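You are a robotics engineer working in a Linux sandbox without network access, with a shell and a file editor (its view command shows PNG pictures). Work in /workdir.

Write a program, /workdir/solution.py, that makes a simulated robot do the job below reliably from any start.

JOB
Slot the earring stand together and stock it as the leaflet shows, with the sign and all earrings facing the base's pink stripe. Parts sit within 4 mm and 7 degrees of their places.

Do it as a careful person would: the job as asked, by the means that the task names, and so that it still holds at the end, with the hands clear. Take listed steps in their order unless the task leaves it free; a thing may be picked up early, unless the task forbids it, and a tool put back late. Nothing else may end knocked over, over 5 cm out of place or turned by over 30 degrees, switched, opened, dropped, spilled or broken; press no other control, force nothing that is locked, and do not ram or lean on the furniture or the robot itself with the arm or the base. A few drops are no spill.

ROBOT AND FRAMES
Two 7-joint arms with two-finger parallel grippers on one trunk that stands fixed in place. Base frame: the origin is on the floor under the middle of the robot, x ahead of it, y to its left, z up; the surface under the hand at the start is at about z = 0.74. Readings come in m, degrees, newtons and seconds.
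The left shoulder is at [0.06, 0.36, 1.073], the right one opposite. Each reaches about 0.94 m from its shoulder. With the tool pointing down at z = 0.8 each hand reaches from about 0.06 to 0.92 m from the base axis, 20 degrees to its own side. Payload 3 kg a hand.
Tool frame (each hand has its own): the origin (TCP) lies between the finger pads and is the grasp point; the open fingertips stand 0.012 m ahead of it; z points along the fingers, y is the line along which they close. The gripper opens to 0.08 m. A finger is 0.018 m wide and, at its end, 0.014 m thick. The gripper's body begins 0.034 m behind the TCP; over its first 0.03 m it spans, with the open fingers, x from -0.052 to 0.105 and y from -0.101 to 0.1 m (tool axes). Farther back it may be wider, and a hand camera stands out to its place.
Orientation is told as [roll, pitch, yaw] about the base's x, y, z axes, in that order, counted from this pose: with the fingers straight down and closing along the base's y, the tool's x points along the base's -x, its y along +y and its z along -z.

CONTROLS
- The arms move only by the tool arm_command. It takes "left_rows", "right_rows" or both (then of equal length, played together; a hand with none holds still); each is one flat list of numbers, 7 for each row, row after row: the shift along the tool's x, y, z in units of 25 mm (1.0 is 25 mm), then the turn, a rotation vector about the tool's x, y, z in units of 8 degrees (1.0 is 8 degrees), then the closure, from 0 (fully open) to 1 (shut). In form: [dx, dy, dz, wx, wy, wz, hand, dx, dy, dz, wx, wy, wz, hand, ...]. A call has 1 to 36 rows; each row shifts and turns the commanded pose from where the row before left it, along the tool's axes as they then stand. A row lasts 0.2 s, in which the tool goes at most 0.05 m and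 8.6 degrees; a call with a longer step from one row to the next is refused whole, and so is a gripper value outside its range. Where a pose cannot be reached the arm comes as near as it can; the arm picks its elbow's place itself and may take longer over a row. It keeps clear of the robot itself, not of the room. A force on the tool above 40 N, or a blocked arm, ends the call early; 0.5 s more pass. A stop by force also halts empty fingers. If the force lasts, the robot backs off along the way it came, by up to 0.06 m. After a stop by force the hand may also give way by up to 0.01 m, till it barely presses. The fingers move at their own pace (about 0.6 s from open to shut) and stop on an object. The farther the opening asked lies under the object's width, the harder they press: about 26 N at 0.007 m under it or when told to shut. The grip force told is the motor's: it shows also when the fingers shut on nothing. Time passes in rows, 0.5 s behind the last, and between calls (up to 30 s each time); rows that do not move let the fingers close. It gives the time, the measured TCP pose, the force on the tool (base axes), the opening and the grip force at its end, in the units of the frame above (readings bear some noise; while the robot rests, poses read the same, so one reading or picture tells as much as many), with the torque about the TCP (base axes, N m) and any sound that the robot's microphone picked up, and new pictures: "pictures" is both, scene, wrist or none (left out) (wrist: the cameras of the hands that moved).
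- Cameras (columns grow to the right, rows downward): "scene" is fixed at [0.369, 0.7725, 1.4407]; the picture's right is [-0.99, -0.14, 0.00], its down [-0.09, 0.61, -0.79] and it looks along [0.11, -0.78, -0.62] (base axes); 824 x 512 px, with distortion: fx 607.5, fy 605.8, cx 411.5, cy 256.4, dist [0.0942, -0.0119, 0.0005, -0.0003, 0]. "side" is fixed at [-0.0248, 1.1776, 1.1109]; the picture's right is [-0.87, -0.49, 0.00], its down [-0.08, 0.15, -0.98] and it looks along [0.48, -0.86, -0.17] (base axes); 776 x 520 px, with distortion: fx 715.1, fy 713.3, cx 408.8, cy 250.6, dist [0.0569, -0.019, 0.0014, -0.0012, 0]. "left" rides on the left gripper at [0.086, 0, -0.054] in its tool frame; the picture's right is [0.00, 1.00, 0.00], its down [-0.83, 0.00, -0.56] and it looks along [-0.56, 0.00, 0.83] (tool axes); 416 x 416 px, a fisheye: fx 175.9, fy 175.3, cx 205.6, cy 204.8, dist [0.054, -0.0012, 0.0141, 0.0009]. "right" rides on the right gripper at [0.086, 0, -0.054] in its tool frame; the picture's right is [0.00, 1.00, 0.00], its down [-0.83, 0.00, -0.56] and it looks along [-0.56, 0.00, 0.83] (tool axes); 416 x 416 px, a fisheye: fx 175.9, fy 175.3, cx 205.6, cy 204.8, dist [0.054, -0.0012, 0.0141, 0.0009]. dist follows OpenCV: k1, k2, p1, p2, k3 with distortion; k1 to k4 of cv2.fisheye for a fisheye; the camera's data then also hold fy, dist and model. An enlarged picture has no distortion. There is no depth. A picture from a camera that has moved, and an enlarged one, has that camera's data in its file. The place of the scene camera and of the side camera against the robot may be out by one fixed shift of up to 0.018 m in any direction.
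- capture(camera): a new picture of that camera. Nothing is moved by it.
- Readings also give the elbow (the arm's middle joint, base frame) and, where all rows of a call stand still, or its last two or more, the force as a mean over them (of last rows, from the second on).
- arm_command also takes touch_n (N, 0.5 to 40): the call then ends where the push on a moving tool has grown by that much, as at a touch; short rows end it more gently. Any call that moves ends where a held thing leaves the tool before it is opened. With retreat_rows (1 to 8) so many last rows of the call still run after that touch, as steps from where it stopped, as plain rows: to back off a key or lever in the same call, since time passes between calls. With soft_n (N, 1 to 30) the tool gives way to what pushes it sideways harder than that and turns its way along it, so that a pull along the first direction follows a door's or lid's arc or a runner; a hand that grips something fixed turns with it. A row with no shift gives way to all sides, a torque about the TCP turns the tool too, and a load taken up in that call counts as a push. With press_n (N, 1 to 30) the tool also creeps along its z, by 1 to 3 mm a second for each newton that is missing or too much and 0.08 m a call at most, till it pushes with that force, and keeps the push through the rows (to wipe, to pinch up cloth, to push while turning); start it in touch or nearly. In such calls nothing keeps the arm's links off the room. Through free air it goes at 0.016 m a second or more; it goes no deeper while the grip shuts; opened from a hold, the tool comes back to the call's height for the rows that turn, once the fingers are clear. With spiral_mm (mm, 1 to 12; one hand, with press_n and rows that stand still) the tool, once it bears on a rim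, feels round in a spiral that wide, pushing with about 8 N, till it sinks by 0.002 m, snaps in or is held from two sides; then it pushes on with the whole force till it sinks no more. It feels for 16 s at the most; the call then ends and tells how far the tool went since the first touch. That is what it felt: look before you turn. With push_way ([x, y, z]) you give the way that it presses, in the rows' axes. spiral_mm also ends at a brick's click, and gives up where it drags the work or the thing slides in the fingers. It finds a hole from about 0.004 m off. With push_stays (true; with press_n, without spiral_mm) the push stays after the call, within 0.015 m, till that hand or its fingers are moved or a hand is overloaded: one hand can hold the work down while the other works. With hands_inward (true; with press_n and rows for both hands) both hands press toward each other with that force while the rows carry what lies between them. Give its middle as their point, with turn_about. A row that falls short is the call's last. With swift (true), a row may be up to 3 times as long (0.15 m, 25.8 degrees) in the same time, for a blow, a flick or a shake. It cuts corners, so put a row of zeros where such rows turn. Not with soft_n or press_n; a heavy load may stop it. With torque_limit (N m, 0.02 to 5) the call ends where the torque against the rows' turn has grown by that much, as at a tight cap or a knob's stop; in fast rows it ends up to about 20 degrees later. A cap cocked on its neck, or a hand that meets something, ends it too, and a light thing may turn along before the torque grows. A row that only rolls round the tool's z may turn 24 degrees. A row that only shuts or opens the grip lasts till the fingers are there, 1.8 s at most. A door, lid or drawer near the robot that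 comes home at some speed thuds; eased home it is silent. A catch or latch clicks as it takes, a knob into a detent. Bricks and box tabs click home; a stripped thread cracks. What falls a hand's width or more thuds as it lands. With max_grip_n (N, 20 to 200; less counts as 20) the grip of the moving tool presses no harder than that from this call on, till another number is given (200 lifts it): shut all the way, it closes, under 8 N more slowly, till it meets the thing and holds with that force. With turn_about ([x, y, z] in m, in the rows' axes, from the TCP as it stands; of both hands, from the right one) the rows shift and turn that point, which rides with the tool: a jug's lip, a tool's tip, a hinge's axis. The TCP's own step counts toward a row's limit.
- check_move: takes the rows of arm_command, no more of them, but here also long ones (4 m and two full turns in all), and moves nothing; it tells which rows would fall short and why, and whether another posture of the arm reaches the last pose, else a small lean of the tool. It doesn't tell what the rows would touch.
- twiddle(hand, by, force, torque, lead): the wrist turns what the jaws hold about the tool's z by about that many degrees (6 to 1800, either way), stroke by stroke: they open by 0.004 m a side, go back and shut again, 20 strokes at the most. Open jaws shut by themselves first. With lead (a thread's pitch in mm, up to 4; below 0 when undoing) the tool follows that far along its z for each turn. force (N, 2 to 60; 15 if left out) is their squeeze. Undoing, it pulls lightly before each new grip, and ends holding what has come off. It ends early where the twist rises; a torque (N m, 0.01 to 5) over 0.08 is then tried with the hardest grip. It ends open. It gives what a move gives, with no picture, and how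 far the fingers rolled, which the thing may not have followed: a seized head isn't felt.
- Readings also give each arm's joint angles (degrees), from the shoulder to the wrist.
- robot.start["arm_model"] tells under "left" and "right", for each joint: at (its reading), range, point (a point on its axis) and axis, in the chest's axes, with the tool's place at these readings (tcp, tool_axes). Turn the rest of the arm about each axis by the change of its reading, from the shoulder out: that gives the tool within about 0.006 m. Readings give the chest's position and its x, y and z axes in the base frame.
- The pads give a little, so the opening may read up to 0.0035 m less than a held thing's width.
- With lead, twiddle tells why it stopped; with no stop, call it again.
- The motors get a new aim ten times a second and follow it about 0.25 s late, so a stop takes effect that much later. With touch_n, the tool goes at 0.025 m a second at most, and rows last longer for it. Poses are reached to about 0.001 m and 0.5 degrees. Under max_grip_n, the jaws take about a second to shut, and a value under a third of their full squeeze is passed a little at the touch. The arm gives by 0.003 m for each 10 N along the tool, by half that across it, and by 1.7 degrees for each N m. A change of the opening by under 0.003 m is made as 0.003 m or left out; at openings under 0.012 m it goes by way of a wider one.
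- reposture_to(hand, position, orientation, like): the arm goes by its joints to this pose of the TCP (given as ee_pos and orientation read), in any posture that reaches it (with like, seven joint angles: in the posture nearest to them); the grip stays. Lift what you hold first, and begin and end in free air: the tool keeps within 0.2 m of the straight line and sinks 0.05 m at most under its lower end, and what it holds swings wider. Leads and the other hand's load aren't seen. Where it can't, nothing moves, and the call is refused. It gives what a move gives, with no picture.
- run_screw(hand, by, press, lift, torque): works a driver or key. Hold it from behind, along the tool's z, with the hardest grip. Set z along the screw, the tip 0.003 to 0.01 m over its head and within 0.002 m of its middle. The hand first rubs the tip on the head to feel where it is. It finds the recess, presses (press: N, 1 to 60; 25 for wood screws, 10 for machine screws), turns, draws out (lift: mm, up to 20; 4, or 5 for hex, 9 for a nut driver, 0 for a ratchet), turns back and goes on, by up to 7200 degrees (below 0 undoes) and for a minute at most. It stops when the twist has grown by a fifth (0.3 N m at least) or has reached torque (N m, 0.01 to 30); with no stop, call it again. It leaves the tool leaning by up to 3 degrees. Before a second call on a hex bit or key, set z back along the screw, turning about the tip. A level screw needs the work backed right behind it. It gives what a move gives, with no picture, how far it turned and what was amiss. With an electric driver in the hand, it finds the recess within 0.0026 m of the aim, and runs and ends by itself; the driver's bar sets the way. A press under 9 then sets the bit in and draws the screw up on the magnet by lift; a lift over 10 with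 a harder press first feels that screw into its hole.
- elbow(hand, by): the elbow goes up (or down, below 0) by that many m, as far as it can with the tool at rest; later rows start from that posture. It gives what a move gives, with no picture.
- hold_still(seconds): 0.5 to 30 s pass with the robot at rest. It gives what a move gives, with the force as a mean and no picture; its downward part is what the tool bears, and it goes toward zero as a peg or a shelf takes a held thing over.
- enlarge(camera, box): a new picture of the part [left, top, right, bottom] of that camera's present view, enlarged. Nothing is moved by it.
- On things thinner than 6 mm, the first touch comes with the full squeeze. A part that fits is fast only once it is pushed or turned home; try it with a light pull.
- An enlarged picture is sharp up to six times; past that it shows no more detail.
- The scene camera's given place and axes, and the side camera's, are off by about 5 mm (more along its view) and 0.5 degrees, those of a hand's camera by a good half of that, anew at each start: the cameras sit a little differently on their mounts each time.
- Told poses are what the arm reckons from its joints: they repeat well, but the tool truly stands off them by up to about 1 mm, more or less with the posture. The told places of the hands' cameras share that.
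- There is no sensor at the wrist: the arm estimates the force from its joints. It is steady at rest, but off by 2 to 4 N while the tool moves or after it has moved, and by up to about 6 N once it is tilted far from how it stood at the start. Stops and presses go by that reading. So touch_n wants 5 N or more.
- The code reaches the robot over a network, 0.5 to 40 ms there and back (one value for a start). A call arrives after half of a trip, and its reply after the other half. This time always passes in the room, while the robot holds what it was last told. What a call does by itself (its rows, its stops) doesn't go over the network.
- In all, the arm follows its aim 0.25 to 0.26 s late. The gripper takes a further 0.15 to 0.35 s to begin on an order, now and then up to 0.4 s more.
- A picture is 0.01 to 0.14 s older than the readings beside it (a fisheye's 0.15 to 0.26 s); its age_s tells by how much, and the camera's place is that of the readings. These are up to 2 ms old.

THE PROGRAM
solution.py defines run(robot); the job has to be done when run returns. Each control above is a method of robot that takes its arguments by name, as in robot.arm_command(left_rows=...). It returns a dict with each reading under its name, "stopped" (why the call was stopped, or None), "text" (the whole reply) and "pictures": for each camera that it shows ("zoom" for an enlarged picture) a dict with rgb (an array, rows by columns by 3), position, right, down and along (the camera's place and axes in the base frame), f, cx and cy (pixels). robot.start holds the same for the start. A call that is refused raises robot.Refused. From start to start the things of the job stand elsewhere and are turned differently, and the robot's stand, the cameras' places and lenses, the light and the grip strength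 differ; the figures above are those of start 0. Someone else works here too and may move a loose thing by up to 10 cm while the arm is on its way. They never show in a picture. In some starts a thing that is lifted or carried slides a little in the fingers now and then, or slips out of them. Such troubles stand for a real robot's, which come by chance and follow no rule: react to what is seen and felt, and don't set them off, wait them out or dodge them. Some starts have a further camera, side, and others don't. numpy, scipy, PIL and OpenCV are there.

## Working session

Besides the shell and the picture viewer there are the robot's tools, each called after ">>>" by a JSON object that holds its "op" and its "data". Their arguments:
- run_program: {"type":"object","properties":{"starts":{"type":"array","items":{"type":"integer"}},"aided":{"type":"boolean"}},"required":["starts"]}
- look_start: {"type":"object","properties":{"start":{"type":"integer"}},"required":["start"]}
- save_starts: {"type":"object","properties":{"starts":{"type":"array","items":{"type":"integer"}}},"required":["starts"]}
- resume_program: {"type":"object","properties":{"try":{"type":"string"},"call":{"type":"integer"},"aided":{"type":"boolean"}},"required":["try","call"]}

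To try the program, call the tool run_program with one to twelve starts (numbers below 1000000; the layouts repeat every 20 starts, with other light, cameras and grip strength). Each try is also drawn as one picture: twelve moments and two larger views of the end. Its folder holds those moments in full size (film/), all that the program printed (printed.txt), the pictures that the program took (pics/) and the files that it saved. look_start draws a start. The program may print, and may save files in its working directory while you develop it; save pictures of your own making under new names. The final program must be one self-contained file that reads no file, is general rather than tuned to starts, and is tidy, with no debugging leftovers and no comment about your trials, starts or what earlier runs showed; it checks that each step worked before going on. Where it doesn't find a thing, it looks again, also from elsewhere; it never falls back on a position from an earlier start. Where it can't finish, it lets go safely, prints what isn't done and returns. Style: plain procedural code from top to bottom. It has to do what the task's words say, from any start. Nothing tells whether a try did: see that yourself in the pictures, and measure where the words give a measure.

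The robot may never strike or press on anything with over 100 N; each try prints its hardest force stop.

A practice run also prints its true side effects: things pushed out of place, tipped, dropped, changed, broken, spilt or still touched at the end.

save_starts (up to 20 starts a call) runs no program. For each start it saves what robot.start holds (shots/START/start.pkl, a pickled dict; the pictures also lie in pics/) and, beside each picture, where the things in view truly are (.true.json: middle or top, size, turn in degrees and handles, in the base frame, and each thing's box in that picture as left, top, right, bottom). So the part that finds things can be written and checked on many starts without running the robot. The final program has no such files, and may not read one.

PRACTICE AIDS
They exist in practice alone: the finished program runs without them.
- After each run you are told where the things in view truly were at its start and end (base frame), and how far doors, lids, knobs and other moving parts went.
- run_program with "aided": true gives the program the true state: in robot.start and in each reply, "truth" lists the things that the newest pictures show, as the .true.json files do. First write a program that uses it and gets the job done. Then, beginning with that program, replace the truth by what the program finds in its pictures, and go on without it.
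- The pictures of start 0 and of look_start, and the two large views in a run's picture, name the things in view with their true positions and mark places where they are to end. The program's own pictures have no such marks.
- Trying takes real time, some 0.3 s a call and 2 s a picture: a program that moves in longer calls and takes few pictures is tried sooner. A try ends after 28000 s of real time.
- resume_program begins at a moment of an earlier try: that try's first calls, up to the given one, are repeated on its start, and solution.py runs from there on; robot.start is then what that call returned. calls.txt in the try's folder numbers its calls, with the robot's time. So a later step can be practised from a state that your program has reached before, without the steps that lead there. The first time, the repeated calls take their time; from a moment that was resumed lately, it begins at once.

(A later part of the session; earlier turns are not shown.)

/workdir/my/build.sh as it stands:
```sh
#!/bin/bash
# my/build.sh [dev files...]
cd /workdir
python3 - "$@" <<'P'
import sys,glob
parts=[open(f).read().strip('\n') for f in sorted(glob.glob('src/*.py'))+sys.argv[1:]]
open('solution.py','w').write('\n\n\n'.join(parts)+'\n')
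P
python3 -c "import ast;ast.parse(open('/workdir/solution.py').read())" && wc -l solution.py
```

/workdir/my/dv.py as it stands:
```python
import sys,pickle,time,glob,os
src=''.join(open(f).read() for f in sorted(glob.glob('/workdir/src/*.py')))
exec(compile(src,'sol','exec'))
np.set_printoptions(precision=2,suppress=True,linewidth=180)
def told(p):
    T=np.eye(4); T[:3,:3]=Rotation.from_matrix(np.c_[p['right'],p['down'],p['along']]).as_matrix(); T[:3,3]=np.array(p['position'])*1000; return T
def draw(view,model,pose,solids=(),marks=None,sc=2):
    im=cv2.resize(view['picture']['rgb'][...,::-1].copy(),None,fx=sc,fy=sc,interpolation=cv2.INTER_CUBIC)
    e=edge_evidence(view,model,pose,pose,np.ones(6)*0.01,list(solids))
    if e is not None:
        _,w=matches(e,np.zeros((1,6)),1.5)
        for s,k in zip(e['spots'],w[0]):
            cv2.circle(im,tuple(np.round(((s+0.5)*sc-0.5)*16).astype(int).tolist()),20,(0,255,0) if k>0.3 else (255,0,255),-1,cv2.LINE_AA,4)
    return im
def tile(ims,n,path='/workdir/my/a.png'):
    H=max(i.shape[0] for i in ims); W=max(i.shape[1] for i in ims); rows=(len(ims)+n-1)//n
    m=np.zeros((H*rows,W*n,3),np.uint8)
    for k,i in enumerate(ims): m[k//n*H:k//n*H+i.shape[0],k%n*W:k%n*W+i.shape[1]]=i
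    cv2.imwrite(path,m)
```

View /workdir/runs/033_start163/film.png

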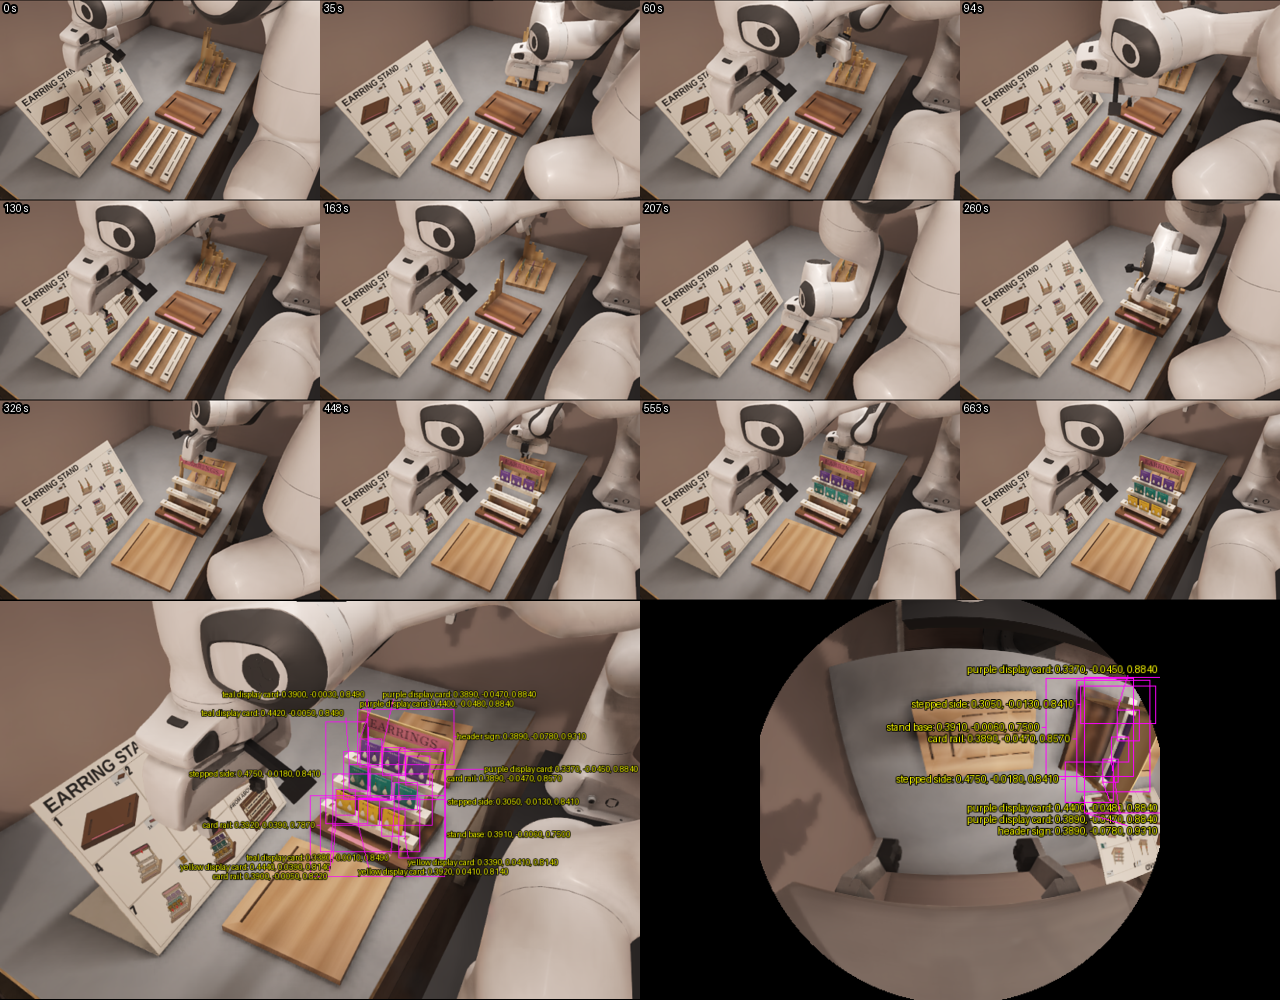

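>>> {"op": "run_program", "data": {"starts": [170,171,172,173,174,175,176,177,178,179]}}

```text
start 170: the program ran to its end; ended at 627 s after 514 calls; force stops 0; side effects: none; picture: runs/034_start170/film.png
truly, at the start (base frame, m): stand base middle [0.499, 0.052, 0.75], turned -84.0 degrees; stepped side middle [0.507, -0.289, 0.839], turned -86.0 degrees; stepped side middle [0.511, -0.338, 0.839], turned -86.0 degrees; teal display card middle [0.437, -0.131, 0.777], turned -86.0 degrees; purple display card middle [0.441, -0.186, 0.777], turned -86.0 degrees; yellow display card middle [0.445, -0.241, 0.777], turned -86.0 degrees; yellow display card middle [0.487, -0.128, 0.777], turned -86.0 degrees; teal display card middle [0.491, -0.183, 0.777], turned -86.0 degrees; purple display card middle [0.495, -0.237, 0.777], turned -86.0 degrees; purple display card middle [0.536, -0.124, 0.777], turned -86.0 degrees; yellow display card middle [0.541, -0.179, 0.777], turned -86.0 degrees; teal display card middle [0.545, -0.234, 0.777], turned -86.0 degrees; card rail middle [0.382, 0.346, 0.761], turned -103.0 degrees; card rail middle [0.436, 0.334, 0.761], turned -103.0 degrees; card rail middle [0.49, 0.322, 0.761], turned -103.0 degrees; header sign middle [0.543, 0.311, 0.77], turned -103.0 degrees
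truly, at the end (base frame, m): stand base middle [0.499, 0.052, 0.75], turned -84.0 degrees; stepped side middle [0.518, -0.031, 0.841], turned -84.0 degrees; stepped side middle [0.499, 0.138, 0.841], turned -84.0 degrees; teal display card middle [0.496, 0.051, 0.849], turned -84.0 degrees; purple display card middle [0.54, 0.056, 0.884], turned -84.0 degrees; yellow display card middle [0.452, 0.046, 0.814], turned -84.0 degrees; yellow display card middle [0.446, 0.098, 0.814], turned -84.0 degrees; teal display card middle [0.49, 0.103, 0.849], turned -84.0 degrees; purple display card middle [0.534, 0.109, 0.884], turned -84.0 degrees; purple display card middle [0.545, 0.006, 0.884], turned -84.0 degrees; yellow display card middle [0.46, -0.005, 0.814], turned -84.0 degrees; teal display card middle [0.502, 0.0, 0.849], turned -84.0 degrees; card rail middle [0.497, 0.052, 0.822], turned 96.0 degrees; card rail middle [0.539, 0.057, 0.857], turned -84.0 degrees; card rail middle [0.454, 0.047, 0.787], turned -84.0 degrees; header sign middle [0.571, 0.06, 0.931], turned -84.0 degrees

start 171: the program ran to its end; ended at 719 s after 563 calls; force stops 0; side effects: none; picture: runs/034_start171/film.png
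truly, at the start (base frame, m): stand base middle [0.486, 0.058, 0.75], turned 96.0 degrees; stepped side middle [0.521, -0.286, 0.839], turned -94.0 degrees; stepped side middle [0.517, -0.336, 0.839], turned -94.0 degrees; teal display card middle [0.474, -0.12, 0.777], turned -94.0 degrees; purple display card middle [0.47, -0.175, 0.777], turned -94.0 degrees; yellow display card middle [0.467, -0.23, 0.777], turned -94.0 degrees; yellow display card middle [0.524, -0.124, 0.777], turned -94.0 degrees; teal display card middle [0.52, -0.179, 0.777], turned -94.0 degrees; purple display card middle [0.516, -0.234, 0.777], turned -94.0 degrees; purple display card middle [0.574, -0.127, 0.777], turned -94.0 degrees; yellow display card middle [0.57, -0.182, 0.777], turned -94.0 degrees; teal display card middle [0.566, -0.237, 0.777], turned -94.0 degrees; card rail middle [0.36, 0.376, 0.759], turned 68.0 degrees; card rail middle [0.458, 0.331, 0.761], turned -87.0 degrees; card rail middle [0.501, 0.369, 0.761], turned 89.0 degrees; header sign middle [0.568, 0.336, 0.77], turned -87.0 degrees
truly, at the end (base frame, m): stand base middle [0.486, 0.058, 0.75], turned 96.0 degrees; stepped side middle [0.468, 0.141, 0.841], turned 96.0 degrees; stepped side middle [0.485, -0.028, 0.841], turned 96.0 degrees; teal display card middle [0.484, 0.11, 0.849], turned 96.0 degrees; purple display card middle [0.45, 0.001, 0.884], turned 96.0 degrees; yellow display card middle [0.533, 0.062, 0.814], turned 96.0 degrees; yellow display card middle [0.525, 0.113, 0.814], turned 96.0 degrees; teal display card middle [0.495, 0.006, 0.849], turned 96.0 degrees; purple display card middle [0.444, 0.053, 0.884], turned 96.0 degrees; purple display card middle [0.438,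 0.104, 0.884], turned 96.0 degrees; yellow display card middle [0.538, 0.011, 0.814], turned 96.0 degrees; teal display card middle [0.489, 0.058, 0.849], turned 96.0 degrees; card rail middle [0.531, 0.062, 0.787], turned -84.0 degrees; card rail middle [0.445, 0.053, 0.857], turned -84.0 degrees; card rail middle [0.488, 0.058, 0.822], turned 96.0 degrees; header sign middle [0.414, 0.05, 0.931], turned 96.0 degrees

start 172: the program ran to its end; ended at 568 s after 434 calls; force stops 0; side effects: none; picture: runs/034_start172/film.png
truly, at the start (base frame, m): stand base middle [0.646, -0.055, 0.75], turned -84.0 degrees; stepped side middle [0.642, -0.388, 0.839], turned -90.0 degrees; stepped side middle [0.642, -0.438, 0.839], turned -90.0 degrees; teal display card middle [0.583, -0.226, 0.777], turned -90.0 degrees; purple display card middle [0.583, -0.281, 0.777], turned -90.0 degrees; yellow display card middle [0.583, -0.336, 0.777], turned -90.0 degrees; yellow display card middle [0.633, -0.226, 0.777], turned -90.0 degrees; teal display card middle [0.633, -0.281, 0.777], turned -90.0 degrees; purple display card middle [0.633, -0.336, 0.777], turned -90.0 degrees; purple display card middle [0.683, -0.226, 0.777], turned -90.0 degrees; yellow display card middle [0.683, -0.281, 0.777], turned -90.0 degrees; teal display card middle [0.683, -0.336, 0.777], turned -90.0 degrees; card rail middle [0.541, 0.245, 0.761], turned -97.0 degrees; card rail middle [0.595, 0.239, 0.761], turned -97.0 degrees; card rail middle [0.65, 0.232, 0.761], turned -97.0 degrees; header sign middle [0.704, 0.225, 0.77], turned -97.0 degrees
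truly, at the end (base frame, m): stand base middle [0.646, -0.055, 0.75], turned -84.0 degrees; stepped side middle [0.646, 0.031, 0.841], turned -84.0 degrees; stepped side middle [0.663, -0.138, 0.841], turned -84.0 degrees; teal display card middle [0.642, -0.056, 0.849], turned -84.0 degrees; purple display card middle [0.686, -0.051, 0.884], turned -84.0 degrees; yellow display card middle [0.598, -0.06, 0.814], turned -84.0 degrees; yellow display card middle [0.593, -0.008, 0.814], turned -84.0 degrees; teal display card middle [0.637, -0.004, 0.849], turned -84.0 degrees; purple display card middle [0.682, 0.001, 0.884], turned -84.0 degrees; purple display card middle [0.692, -0.102, 0.884], turned -84.0 degrees; yellow display card middle [0.606, -0.111, 0.814], turned -84.0 degrees; teal display card middle [0.647, -0.107, 0.849], turned -84.0 degrees; card rail middle [0.686, -0.051, 0.857], turned -84.0 degrees; card rail middle [0.6, -0.059, 0.787], turned -84.0 degrees; card rail middle [0.644, -0.055, 0.822], turned -84.0 degrees; header sign middle [0.717, -0.047, 0.931], turned -84.0 degrees

start 173: the program ran to its end; ended at 653 s after 528 calls; force stops 0; side effects: none; picture: runs/034_start173/film.png
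truly, at the start (base frame, m): stand base middle [0.514, -0.08, 0.75], turned -4.0 degrees; stepped side middle [0.589, -0.437, 0.839], turned -90.0 degrees; stepped side middle [0.589, -0.487, 0.839], turned -90.0 degrees; teal display card middle [0.531, -0.275, 0.777], turned -90.0 degrees; purple display card middle [0.531, -0.33, 0.777], turned -90.0 degrees; yellow display card middle [0.531, -0.385, 0.777], turned -90.0 degrees; yellow display card middle [0.581, -0.275, 0.777], turned -90.0 degrees; teal display card middle [0.581, -0.33, 0.777], turned -90.0 degrees; purple display card middle [0.581, -0.385, 0.777], turned -90.0 degrees; purple display card middle [0.631, -0.275, 0.777], turned -90.0 degrees; yellow display card middle [0.631, -0.33, 0.777], turned -90.0 degrees; teal display card middle [0.631, -0.385, 0.777], turned -90.0 degrees; card rail middle [0.471, 0.154, 0.759], turned 111.0 degrees; card rail middle [0.553, 0.216, 0.761], turned -79.0 degrees; card rail middle [0.627, 0.208, 0.761], turned -74.0 degrees; header sign middle [0.662, 0.236, 0.77], turned -79.0 degrees
truly, at the end (base frame, m): stand base middle [0.514, -0.08, 0.75], turned -4.0 degrees; stepped side middle [0.43, -0.065, 0.841], turned -4.0 degrees; stepped side middle [0.6, -0.076, 0.841], turned -4.0 degrees; teal display card middle [0.514, -0.083, 0.849], turned -3.0 degrees; purple display card middle [0.518, -0.039, 0.884], turned -3.0 degrees; yellow display card middle [0.512, -0.127, 0.814], turned -3.0 degrees; yellow display card middle [0.46, -0.122, 0.814], turned -3.0 degrees; teal display card middle [0.463, -0.078, 0.849], turned -3.0 degrees; purple display card middle [0.466, -0.036, 0.884], turned -3.0 degrees; purple display card middle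 [0.57, -0.042, 0.884], turned -3.0 degrees; yellow display card middle [0.564, -0.128, 0.814], turned -3.0 degrees; teal display card middle [0.566, -0.087, 0.849], turned -3.0 degrees; card rail middle [0.514, -0.082, 0.822], turned -3.0 degrees; card rail middle [0.512, -0.125, 0.787], turned -3.0 degrees; card rail middle [0.517, -0.039, 0.857], turned -3.0 degrees; header sign middle [0.519, -0.008, 0.931], turned -4.0 degrees

start 174: the program ran to its end; ended at 593 s after 501 calls; force stops 0; side effects: none; picture: runs/034_start174/film.png
truly, at the start (base frame, m): stand base middle [0.532, -0.006, 0.75], turned -93.0 degrees; stepped side middle [0.566, -0.341, 0.839], turned -86.0 degrees; stepped side middle [0.57, -0.39, 0.839], turned -86.0 degrees; teal display card middle [0.497, -0.183, 0.777], turned -86.0 degrees; purple display card middle [0.501, -0.238, 0.777], turned -86.0 degrees; yellow display card middle [0.505, -0.293, 0.777], turned -86.0 degrees; yellow display card middle [0.547, -0.179, 0.777], turned -86.0 degrees; teal display card middle [0.551, -0.234, 0.777], turned -86.0 degrees; purple display card middle [0.555, -0.289, 0.777], turned -86.0 degrees; purple display card middle [0.597, -0.176, 0.777], turned -86.0 degrees; yellow display card middle [0.601, -0.231, 0.777], turned -86.0 degrees; teal display card middle [0.605, -0.286, 0.777], turned -86.0 degrees; card rail middle [0.421, 0.363, 0.761], turned 91.0 degrees; card rail middle [0.466, 0.279, 0.761], turned -95.0 degrees; card rail middle [0.518, 0.238, 0.761], turned -87.0 degrees; header sign middle [0.575, 0.27, 0.77], turned -95.0 degrees
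truly, at the end (base frame, m): stand base middle [0.532, -0.006, 0.75], turned -93.0 degrees; stepped side middle [0.546, 0.078, 0.841], turned -93.0 degrees; stepped side middle [0.536, -0.092, 0.841], turned -93.0 degrees; teal display card middle [0.528, -0.007, 0.849], turned -93.0 degrees; purple display card middle [0.573, -0.009, 0.884], turned -93.0 degrees; yellow display card middle [0.484, -0.004, 0.814], turned -93.0 degrees; yellow display card middle [0.489, 0.048, 0.814], turned -93.0 degrees; teal display card middle [0.531, 0.046, 0.849], turned -93.0 degrees; purple display card middle [0.575, 0.043, 0.884], turned -93.0 degrees; purple display card middle [0.567, -0.061, 0.884], turned -93.0 degrees; yellow display card middle [0.517, -0.158, 0.759], turned -91.0 degrees; teal display card middle [0.525, -0.059, 0.849], turned -93.0 degrees; card rail middle [0.53, -0.007, 0.822], turned 87.0 degrees; card rail middle [0.572, -0.008, 0.857], turned -93.0 degrees; card rail middle [0.486, -0.004, 0.787], turned -93.0 degrees; header sign middle [0.603, -0.01, 0.931], turned -93.0 degrees
Stopped, because the card cannot be reached. Not done: a yellow card.

start 175: the program ran to its end; ended at 660 s after 515 calls; force stops 0; side effects: none; picture: runs/034_start175/film.png
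truly, at the start (base frame, m): stand base middle [0.415, 0.079, 0.75], turned 175.0 degrees; stepped side middle [0.489, -0.287, 0.839], turned -90.0 degrees; stepped side middle [0.489, -0.337, 0.839], turned -90.0 degrees; teal display card middle [0.431, -0.125, 0.777], turned -90.0 degrees; purple display card middle [0.431, -0.18, 0.777], turned -90.0 degrees; yellow display card middle [0.431, -0.235, 0.777], turned -90.0 degrees; yellow display card middle [0.481, -0.125, 0.777], turned -90.0 degrees; teal display card middle [0.481, -0.18, 0.777], turned -90.0 degrees; purple display card middle [0.481, -0.235, 0.777], turned -90.0 degrees; purple display card middle [0.531, -0.125, 0.777], turned -90.0 degrees; yellow display card middle [0.531, -0.18, 0.777], turned -90.0 degrees; teal display card middle [0.531, -0.235, 0.777], turned -90.0 degrees; card rail middle [0.374, 0.335, 0.761], turned -81.0 degrees; card rail middle [0.422, 0.4, 0.761], turned -87.0 degrees; card rail middle [0.483, 0.352, 0.761], turned -81.0 degrees; header sign middle [0.537, 0.36, 0.77], turned -81.0 degrees
truly, at the end (base frame, m): stand base middle [0.415, 0.079, 0.75], turned 175.0 degrees; stepped side middle [0.499, 0.063, 0.841], turned 175.0 degrees; stepped side middle [0.329, 0.077, 0.841], turned 175.0 degrees; teal display card middle [0.415, 0.083, 0.849], turned 175.0 degrees; purple display card middle [0.411, 0.037, 0.884], turned 175.0 degrees; yellow display card middle [0.366, 0.129, 0.814], turned 175.0 degrees; yellow display card middle [0.419, 0.126, 0.814], turned 175.0 degrees; teal display card middle [0.466, 0.078, 0.849], turned 175.0 degrees; purple display card middle [0.463, 0.034, 0.884], turned 175.0 degrees; purple display card middle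 [0.359, 0.042, 0.884], turned 175.0 degrees; yellow display card middle [0.47, 0.122, 0.814], turned 175.0 degrees; teal display card middle [0.363, 0.087, 0.849], turned 175.0 degrees; card rail middle [0.415, 0.081, 0.822], turned -5.0 degrees; card rail middle [0.418, 0.125, 0.787], turned 175.0 degrees; card rail middle [0.411, 0.039, 0.857], turned 175.0 degrees; header sign middle [0.409, 0.007, 0.931], turned 175.0 degrees

start 176: the program ran to its end; ended at 572 s after 446 calls; force stops 0; side effects: none; picture: runs/034_start176/film.png
truly, at the start (base frame, m): stand base middle [0.668, -0.083, 0.75], turned -92.0 degrees; stepped side middle [0.728, -0.437, 0.839], turned -85.0 degrees; stepped side middle [0.733, -0.486, 0.839], turned -85.0 degrees; teal display card middle [0.655, -0.281, 0.777], turned -85.0 degrees; purple display card middle [0.66, -0.336, 0.777], turned -85.0 degrees; yellow display card middle [0.665, -0.39, 0.777], turned -85.0 degrees; yellow display card middle [0.705, -0.276, 0.777], turned -85.0 degrees; teal display card middle [0.71, -0.331, 0.777], turned -85.0 degrees; purple display card middle [0.715, -0.386, 0.777], turned -85.0 degrees; purple display card middle [0.755, -0.271, 0.777], turned -85.0 degrees; yellow display card middle [0.76, -0.326, 0.777], turned -85.0 degrees; teal display card middle [0.765, -0.381, 0.777], turned -85.0 degrees; card rail middle [0.573, 0.295, 0.761], turned -99.0 degrees; card rail middle [0.639, 0.229, 0.761], turned -107.0 degrees; card rail middle [0.691, 0.213, 0.761], turned -107.0 degrees; header sign middle [0.744, 0.198, 0.77], turned -107.0 degrees
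truly, at the end (base frame, m): stand base middle [0.668, -0.083, 0.75], turned -92.0 degrees; stepped side middle [0.68, 0.001, 0.841], turned -92.0 degrees; stepped side middle [0.673, -0.169, 0.841], turned -92.0 degrees; teal display card middle [0.664, -0.084, 0.849], turned -92.0 degrees; purple display card middle [0.709, -0.085, 0.884], turned -92.0 degrees; yellow display card middle [0.62, -0.082, 0.814], turned -92.0 degrees; yellow display card middle [0.622, -0.03, 0.814], turned -92.0 degrees; teal display card middle [0.666, -0.032, 0.849], turned -92.0 degrees; purple display card middle [0.711, -0.033, 0.884], turned -92.0 degrees; purple display card middle [0.707, -0.138, 0.884], turned -92.0 degrees; yellow display card middle [0.62, -0.134, 0.814], turned -92.0 degrees; teal display card middle [0.664, -0.136, 0.849], turned -92.0 degrees; card rail middle [0.622, -0.082, 0.787], turned -92.0 degrees; card rail middle [0.666, -0.084, 0.822], turned -92.0 degrees; card rail middle [0.708, -0.085, 0.857], turned -92.0 degrees; header sign middle [0.739, -0.087, 0.931], turned -92.0 degrees

start 177: the program ran to its end; ended at 607 s after 484 calls; force stops 0; side effects: none; picture: runs/034_start177/film.png
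truly, at the start (base frame, m): stand base middle [0.647, -0.053, 0.75], turned -90.0 degrees; stepped side middle [0.668, -0.386, 0.839], turned -87.0 degrees; stepped side middle [0.671, -0.436, 0.839], turned -87.0 degrees; teal display card middle [0.601, -0.228, 0.777], turned -87.0 degrees; purple display card middle [0.604, -0.282, 0.777], turned -87.0 degrees; yellow display card middle [0.607, -0.337, 0.777], turned -87.0 degrees; yellow display card middle [0.651, -0.225, 0.777], turned -87.0 degrees; teal display card middle [0.654, -0.28, 0.777], turned -87.0 degrees; purple display card middle [0.657, -0.335, 0.777], turned -87.0 degrees; purple display card middle [0.701, -0.222, 0.777], turned -87.0 degrees; yellow display card middle [0.704, -0.277, 0.777], turned -87.0 degrees; teal display card middle [0.707, -0.332, 0.777], turned -87.0 degrees; card rail middle [0.521, 0.225, 0.761], turned -94.0 degrees; card rail middle [0.576, 0.222, 0.761], turned -94.0 degrees; card rail middle [0.63, 0.218, 0.761], turned -94.0 degrees; header sign middle [0.685, 0.214, 0.77], turned -94.0 degrees
truly, at the end (base frame, m): stand base middle [0.647, -0.053, 0.75], turned -90.0 degrees; stepped side middle [0.656, 0.032, 0.841], turned -90.0 degrees; stepped side middle [0.657, -0.138, 0.841], turned -90.0 degrees; teal display card middle [0.643, -0.053, 0.849], turned -90.0 degrees; purple display card middle [0.688, -0.053, 0.884], turned -90.0 degrees; yellow display card middle [0.6, -0.054, 0.814], turned -90.0 degrees; yellow display card middle [0.6, -0.001, 0.814], turned -90.0 degrees; teal display card middle [0.643, -0.001, 0.849], turned -90.0 degrees; purple display card middle [0.689, -0.001, 0.884], turned -90.0 degrees; purple display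 card middle [0.689, -0.105, 0.884], turned -90.0 degrees; yellow display card middle [0.603, -0.105, 0.814], turned -90.0 degrees; teal display card middle [0.644, -0.105, 0.849], turned -90.0 degrees; card rail middle [0.602, -0.053, 0.787], turned -90.0 degrees; card rail middle [0.645, -0.053, 0.822], turned -90.0 degrees; card rail middle [0.688, -0.053, 0.857], turned -90.0 degrees; header sign middle [0.719, -0.052, 0.931], turned -90.0 degrees

start 178: the program ran to its end; ended at 899 s after 792 calls; force stops 0; side effects: none; picture: runs/034_start178/film.png
truly, at the start (base frame, m): stand base middle [0.367, -0.098, 0.75], turned -88.0 degrees; stepped side middle [0.45, -0.438, 0.839], turned -78.0 degrees; stepped side middle [0.46, -0.487, 0.839], turned -78.0 degrees; teal display card middle [0.361, -0.291, 0.777], turned -78.0 degrees; purple display card middle [0.372, -0.345, 0.777], turned -78.0 degrees; yellow display card middle [0.383, -0.398, 0.777], turned -78.0 degrees; yellow display card middle [0.41, -0.281, 0.777], turned -78.0 degrees; teal display card middle [0.421, -0.335, 0.777], turned -78.0 degrees; purple display card middle [0.432, -0.388, 0.777], turned -78.0 degrees; purple display card middle [0.459, -0.271, 0.777], turned -78.0 degrees; yellow display card middle [0.47, -0.325, 0.777], turned -78.0 degrees; teal display card middle [0.48, -0.378, 0.777], turned -78.0 degrees; card rail middle [0.354, 0.202, 0.761], turned -97.0 degrees; card rail middle [0.408, 0.196, 0.761], turned -97.0 degrees; card rail middle [0.463, 0.19, 0.761], turned -97.0 degrees; header sign middle [0.517, 0.184, 0.77], turned -97.0 degrees
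truly, at the end (base frame, m): stand base middle [0.367, -0.098, 0.75], turned -88.0 degrees; stepped side middle [0.373, -0.012, 0.841], turned -88.0 degrees; stepped side middle [0.379, -0.183, 0.841], turned -88.0 degrees; teal display card middle [0.361, -0.291, 0.777], turned -78.0 degrees; purple display card middle [0.372, -0.345, 0.777], turned -78.0 degrees; yellow display card middle [0.383, -0.398, 0.777], turned -78.0 degrees; yellow display card middle [0.41, -0.281, 0.777], turned -78.0 degrees; teal display card middle [0.421, -0.335, 0.777], turned -78.0 degrees; purple display card middle [0.432, -0.388, 0.777], turned -78.0 degrees; purple display card middle [0.459, -0.271, 0.777], turned -78.0 degrees; yellow display card middle [0.47, -0.325, 0.777], turned -78.0 degrees; teal display card middle [0.481, -0.378, 0.777], turned -78.0 degrees; card rail middle [0.321, -0.1, 0.787], turned -88.0 degrees; card rail middle [0.364, -0.098, 0.822], turned -88.0 degrees; card rail middle [0.406, -0.097, 0.857], turned -88.0 degrees; header sign middle [0.416, 0.232, 0.78], turned -88.0 degrees
Stopped, because the sign does not go in. Not done: the sign, a purple card, a purple card, a purple card, a teal card, a teal card, a teal card, a yellow card, a yellow card, a yellow card.

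start 179: the program ran to its end; ended at 704 s after 539 calls; force stops 0; side effects: none; picture: runs/034_start179/film.png
truly, at the start (base frame, m): stand base middle [0.602, -0.033, 0.75], turned -168.0 degrees; stepped side middle [0.66, -0.39, 0.839], turned -72.0 degrees; stepped side middle [0.676, -0.438, 0.839], turned -72.0 degrees; teal display card middle [0.555, -0.254, 0.777], turned -72.0 degrees; purple display card middle [0.572, -0.306, 0.777], turned -72.0 degrees; yellow display card middle [0.589, -0.359, 0.777], turned -72.0 degrees; yellow display card middle [0.603, -0.239, 0.777], turned -72.0 degrees; teal display card middle [0.62, -0.291, 0.777], turned -72.0 degrees; purple display card middle [0.637, -0.343, 0.777], turned -72.0 degrees; purple display card middle [0.651, -0.223, 0.777], turned -72.0 degrees; yellow display card middle [0.667, -0.276, 0.777], turned -72.0 degrees; teal display card middle [0.684, -0.328, 0.777], turned -72.0 degrees; card rail middle [0.542, 0.253, 0.761], turned -93.0 degrees; card rail middle [0.597, 0.251, 0.761], turned -93.0 degrees; card rail middle [0.671, 0.323, 0.761], turned 90.0 degrees; header sign middle [0.707, 0.246, 0.77], turned -93.0 degrees
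truly, at the end (base frame, m): stand base middle [0.602, -0.033, 0.75], turned -168.0 degrees; stepped side middle [0.687, -0.025, 0.841], turned -168.0 degrees; stepped side middle [0.52, -0.059, 0.841], turned -168.0 degrees; teal display card middle [0.601, -0.032, 0.849], turned -168.0 degrees; purple display card middle [0.61, -0.073, 0.884], turned -168.0 degrees; yellow display card middle [0.592, 0.014, 0.814], turned -168.0 degrees; yellow display card middle [0.644, 0.023, 0.814], turned -168.0 degrees; teal display card middle [0.652, -0.022, 0.849], turned -168.0 degrees; purple display card middle [0.661, -0.063, 0.884], turned -168.0 degrees; purple display card middle [0.559, -0.084, 0.884], turned -168.0 degrees; yellow display card middle [0.542, 0.002, 0.814], turned -168.0 degrees; teal display card middle [0.549, -0.04, 0.849], turned -168.0 degrees; card rail middle [0.593, 0.012, 0.787], turned 12.0 degrees; card rail middle [0.601, -0.031, 0.822], turned 12.0 degrees; card rail middle [0.61, -0.072, 0.857], turned -168.0 degrees; header sign middle [0.617, -0.103, 0.931], turned -168.0 degrees
```

View /workdir/runs/034_start174/film.png

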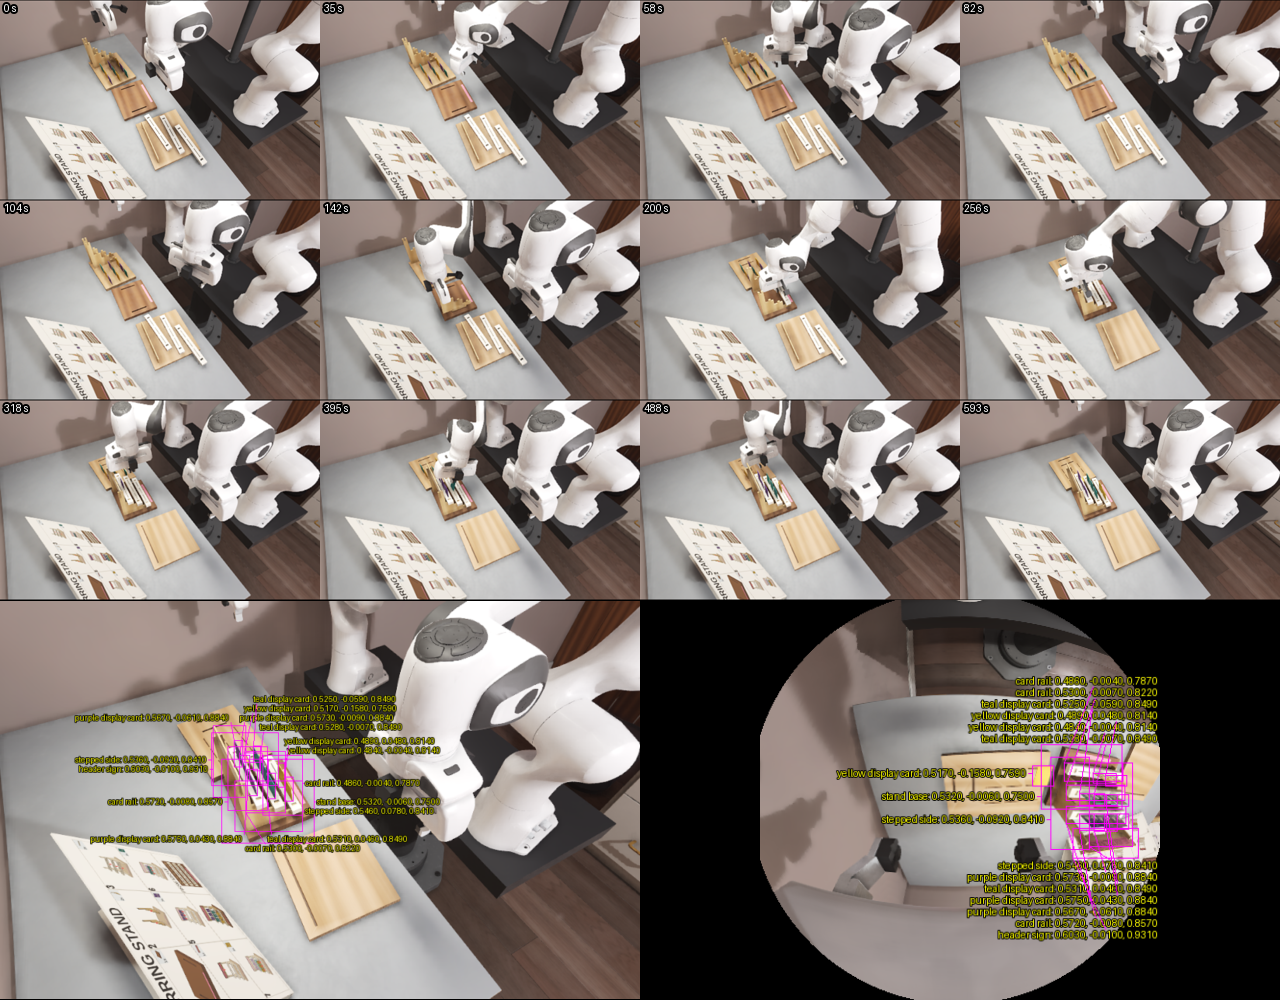

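View /workdir/runs/034_start178/film.png

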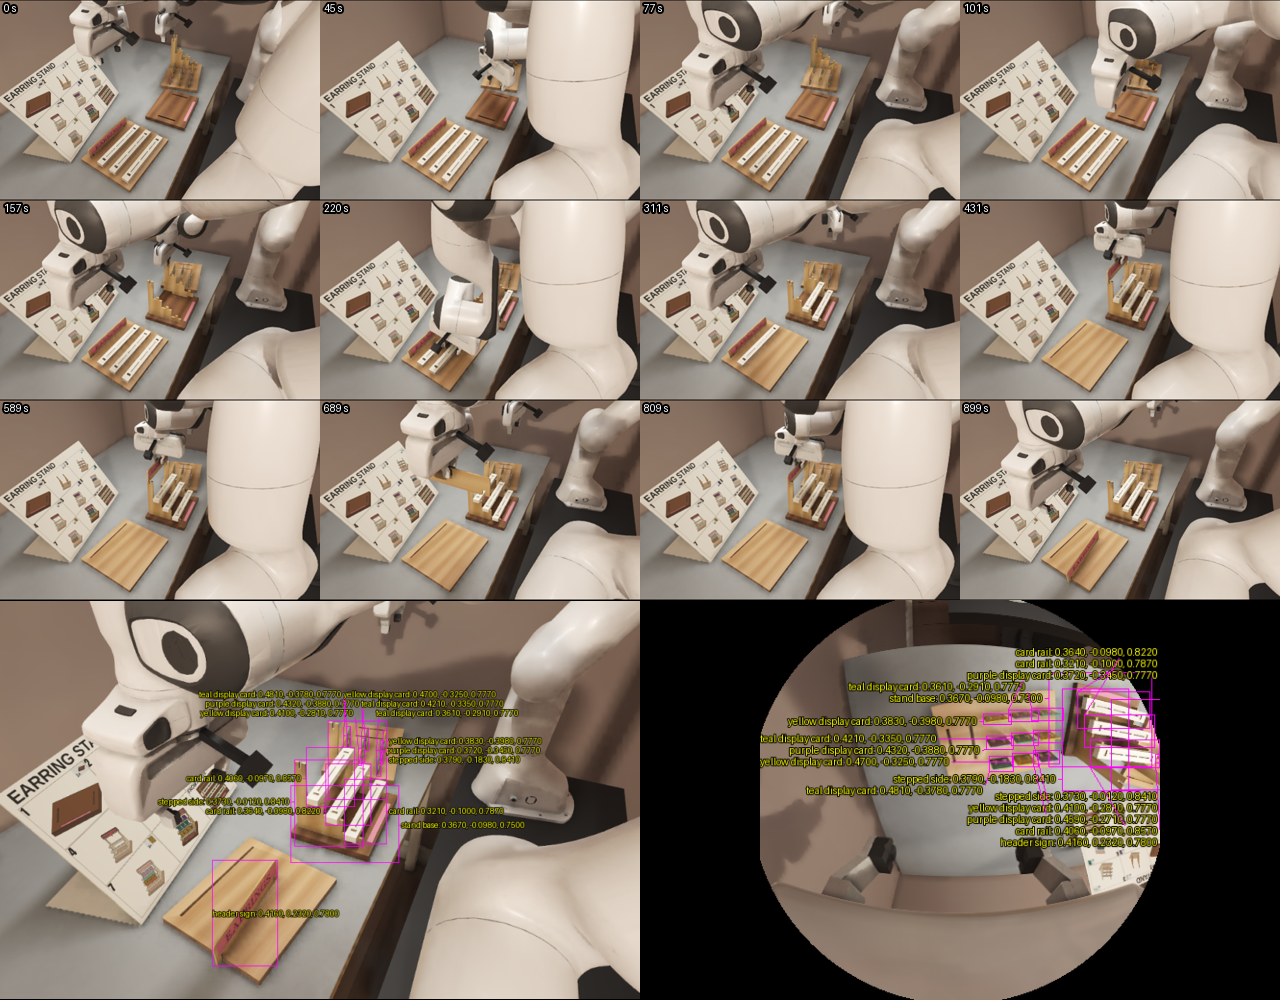

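```bash
cd /workdir; tail -75 runs/034_start174/calls.txt | tr '\n' ';' | cut -c1-3000; ls runs/034_start174/pics | tail -30 | tr '\n' ' '
```

```text
427 535.6 s enlarge;428 535.6 s enlarge;429 537.8 s arm_command;430 539.1 s arm_command;431 540.1 s elbow;432 541.2 s arm_command;433 542.2 s hold_still;434 542.2 s enlarge;435 543.6 s arm_command;436 544.4 s elbow;437 545.7 s arm_command;438 546.7 s hold_still;439 546.7 s enlarge;440 548.1 s arm_command;441 549.5 s arm_command;442 550.5 s hold_still;443 550.5 s enlarge;444 554.8 s arm_command;445 556.1 s arm_command;446 557.2 s arm_command;447 558.5 s arm_command;448 559.5 s hold_still;449 559.5 s enlarge;450 559.5 s enlarge;451 559.5 s enlarge;452 559.5 s enlarge;453 561.7 s enlarge;454 561.7 s enlarge;455 563.5 s arm_command;456 564.2 s arm_command;457 565.2 s hold_still;458 565.2 s enlarge;459 565.2 s enlarge;460 565.2 s enlarge;461 565.2 s enlarge;462 567.4 s enlarge;463 567.4 s enlarge;464 569.1 s arm_command;465 569.8 s arm_command;466 570.8 s hold_still;467 570.8 s enlarge;468 570.8 s enlarge;469 570.9 s enlarge;470 570.9 s enlarge;471 573.0 s enlarge;472 573.0 s enlarge;473 574.8 s arm_command;474 575.5 s arm_command;475 576.5 s hold_still;476 576.5 s enlarge;477 576.5 s enlarge;478 576.5 s enlarge;479 576.5 s enlarge;480 578.5 s enlarge;481 578.5 s enlarge;482 580.3 s arm_command;483 581.0 s arm_command;484 582.0 s hold_still;485 582.0 s enlarge;486 582.0 s enlarge;487 582.0 s enlarge;488 582.0 s enlarge;489 584.1 s enlarge;490 584.2 s enlarge;491 585.9 s arm_command;492 586.6 s arm_command;493 587.6 s hold_still;494 587.6 s enlarge;495 587.6 s enlarge;496 587.6 s enlarge;497 587.6 s enlarge;498 589.8 s enlarge;499 589.8 s enlarge;500 592.2 s arm_command;501 593.3 s arm_command;
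523_zoom.json 523_zoom.png 524_zoom.json 524_zoom.png 525_zoom.json 525_zoom.png 529_zoom.json 529_zoom.png 530_zoom.json 530_zoom.png 531_zoom.json 531_zoom.png 532_zoom.json 532_zoom.png 533_zoom.json 533_zoom.png 534_zoom.json 534_zoom.png 538_zoom.json 538_zoom.png 539_zoom.json 539_zoom.png 540_zoom.json 540_zoom.png 541_zoom.json 541_zoom.png 542_zoom.json 542_zoom.png 543_zoom.json 543_zoom.png 
```

```bash
cd /workdir; sed -n 385,428p runs/034_start174/calls.txt | sed 's/ s / /;s/arm_command/arm/' | tr '\n' ';'; echo; ls runs/034_start174/pics/*.png | sed 's/.*\///;s/_zoom.png//' | tail -66 | head -30 | tr '\n' ' '; cat my/mont.py; cat my/show.py; cat my/st.py
```

```text
385 489.2 hold_still;386 489.2 enlarge;387 489.9 arm;388 491.9 arm;389 493.2 arm;390 494.3 arm;391 495.6 arm;392 499.2 arm;393 500.0 elbow;394 501.0 hold_still;395 501.0 enlarge;396 501.1 enlarge;397 502.6 arm;398 504.1 arm;399 505.2 arm;400 506.8 arm;401 508.1 arm;402 509.0 arm;403 510.0 hold_still;404 510.0 enlarge;405 513.7 arm;406 514.7 hold_still;407 514.7 enlarge;408 515.5 arm;409 517.4 arm;410 518.5 arm;411 519.6 arm;412 522.0 arm;413 523.1 arm;414 524.2 arm;415 525.7 arm;416 526.5 elbow;417 527.9 arm;418 528.9 elbow;419 530.2 arm;420 531.0 elbow;421 532.3 arm;422 533.3 hold_still;423 533.3 enlarge;424 533.3 enlarge;425 533.4 enlarge;426 533.4 enlarge;427 535.6 enlarge;428 535.6 enlarge;
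330 339 340 351 354 363 364 374 377 387 388 398 401 413 414 423 427 436 437 445 449 465 466 467 468 469 470 477 482 486 import sys, cv2, numpy as np
out=sys.argv[1]; n=int(sys.argv[2]); sc=float(sys.argv[3]); fs=sys.argv[4:]
ims=[cv2.imread(f) for f in fs]
ims=[cv2.resize(i,None,fx=sc,fy=sc,interpolation=cv2.INTER_CUBIC if sc>1 else cv2.INTER_AREA) for i in ims]
H=max(i.shape[0] for i in ims); W=max(i.shape[1] for i in ims)
rows=(len(ims)+n-1)//n
m=np.zeros((H*rows,W*n,3),np.uint8)
for k,i in enumerate(ims):
    m[k//n*H:k//n*H+i.shape[0],k%n*W:k%n*W+i.shape[1]]=i
    cv2.putText(m,fs[k].split('/')[-1][:-4],(k%n*W+3,k//n*H+14),0,0.45,(0,255,0),1)
cv2.imwrite(out,m)
exec(open('/workdir/my/dv.py').read())
run=glob.glob('/workdir/runs/'+sys.argv[1].replace(':','_start').zfill(3)+('' if ':' in sys.argv[1] else '_*'))[0]
L=pickle.load(open(run+'/log.pkl','rb'))
n=int(sys.argv[2]); sc=float(sys.argv[3]); ims=[]
for a in sys.argv[4:]:
    l=L[int(a.rstrip('r'))]
    for v in l['views']:
        if a.endswith('r') or l.get('model') is None: im=cv2.resize(v['picture']['rgb'][...,::-1].copy(),None,fx=sc,fy=sc,interpolation=cv2.INTER_CUBIC)
        else: im=draw(v,l['model'],l['pose'],sc=sc)
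        cv2.putText(im,a+' '+l['tag']+' %.2f'%l.get('support',0),(4,14),0,0.5,(0,255,255),1); ims.append(im)
tile(ims,n)
import sys,re,glob
for d in sorted(glob.glob('/workdir/runs/%s_*'%sys.argv[1])):
    k='';out=[];n=0;wide=0;lo={}
    for l in open(d+'/debug.txt'):
        if l.startswith('PLAN'):
            k=l.split()[2]; n+=1
            if 'HANDOVER' in l: out.append('HANDOVER '+k)
        m=re.match(r'\s+(\d+) own (\S+) (\S+) \[(.*)\]',l)
        if m:
            v=[float(x) for x in m.group(4).split()]
            if abs(v[2])>1.6 or abs(v[0])>1.2 or abs(v[4])>1.2 or float(m.group(3))<0.45 or float(m.group(2))<0.45: out.append('%s#%s %s/%s x%.1f z%.1f t%.1f'%(k,m.group(1),m.group(2),m.group(3),v[0],v[2],v[4]))
        m=re.match(r'\s+(\d+) (take|after|stand|refine|recognise|hunt|leaflet|cal) (?:\w+ lean \d+ )?(\S+) ',l)
        if m: lo[m.group(2)]=min(lo.get(m.group(2),(9,0)),(float(m.group(3)),m.group(1)))
        if l.startswith('MISS'): out.append('MISS '+k)
        if l.startswith('SHORT'): out.append('SHORT '+k)
        if l.startswith('   settle 7'): out.append('UNSETTLED')
        if l.startswith(('TROUBLE','INJECT')): out.append(l.strip()[:50]+' (%d)'%n)
        if l.startswith('WIDE right'): wide=min(wide,float(l.split(',')[1]))
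    print(d.split('_')[-1],wide,' | '.join(out),'\n     low:',' '.join('%s %.2f#%s'%(a,*b) for a,b in lo.items() if b[0]<0.6))
```

```bash
cd /workdir; p=runs/034_start174/pics; python3 my/mont.py my/a.png 3 0.9 $p/{427,436,437,445,449,465}_zoom.png; my/build.sh my/dev.py
```

```text
1676 solution.py
```

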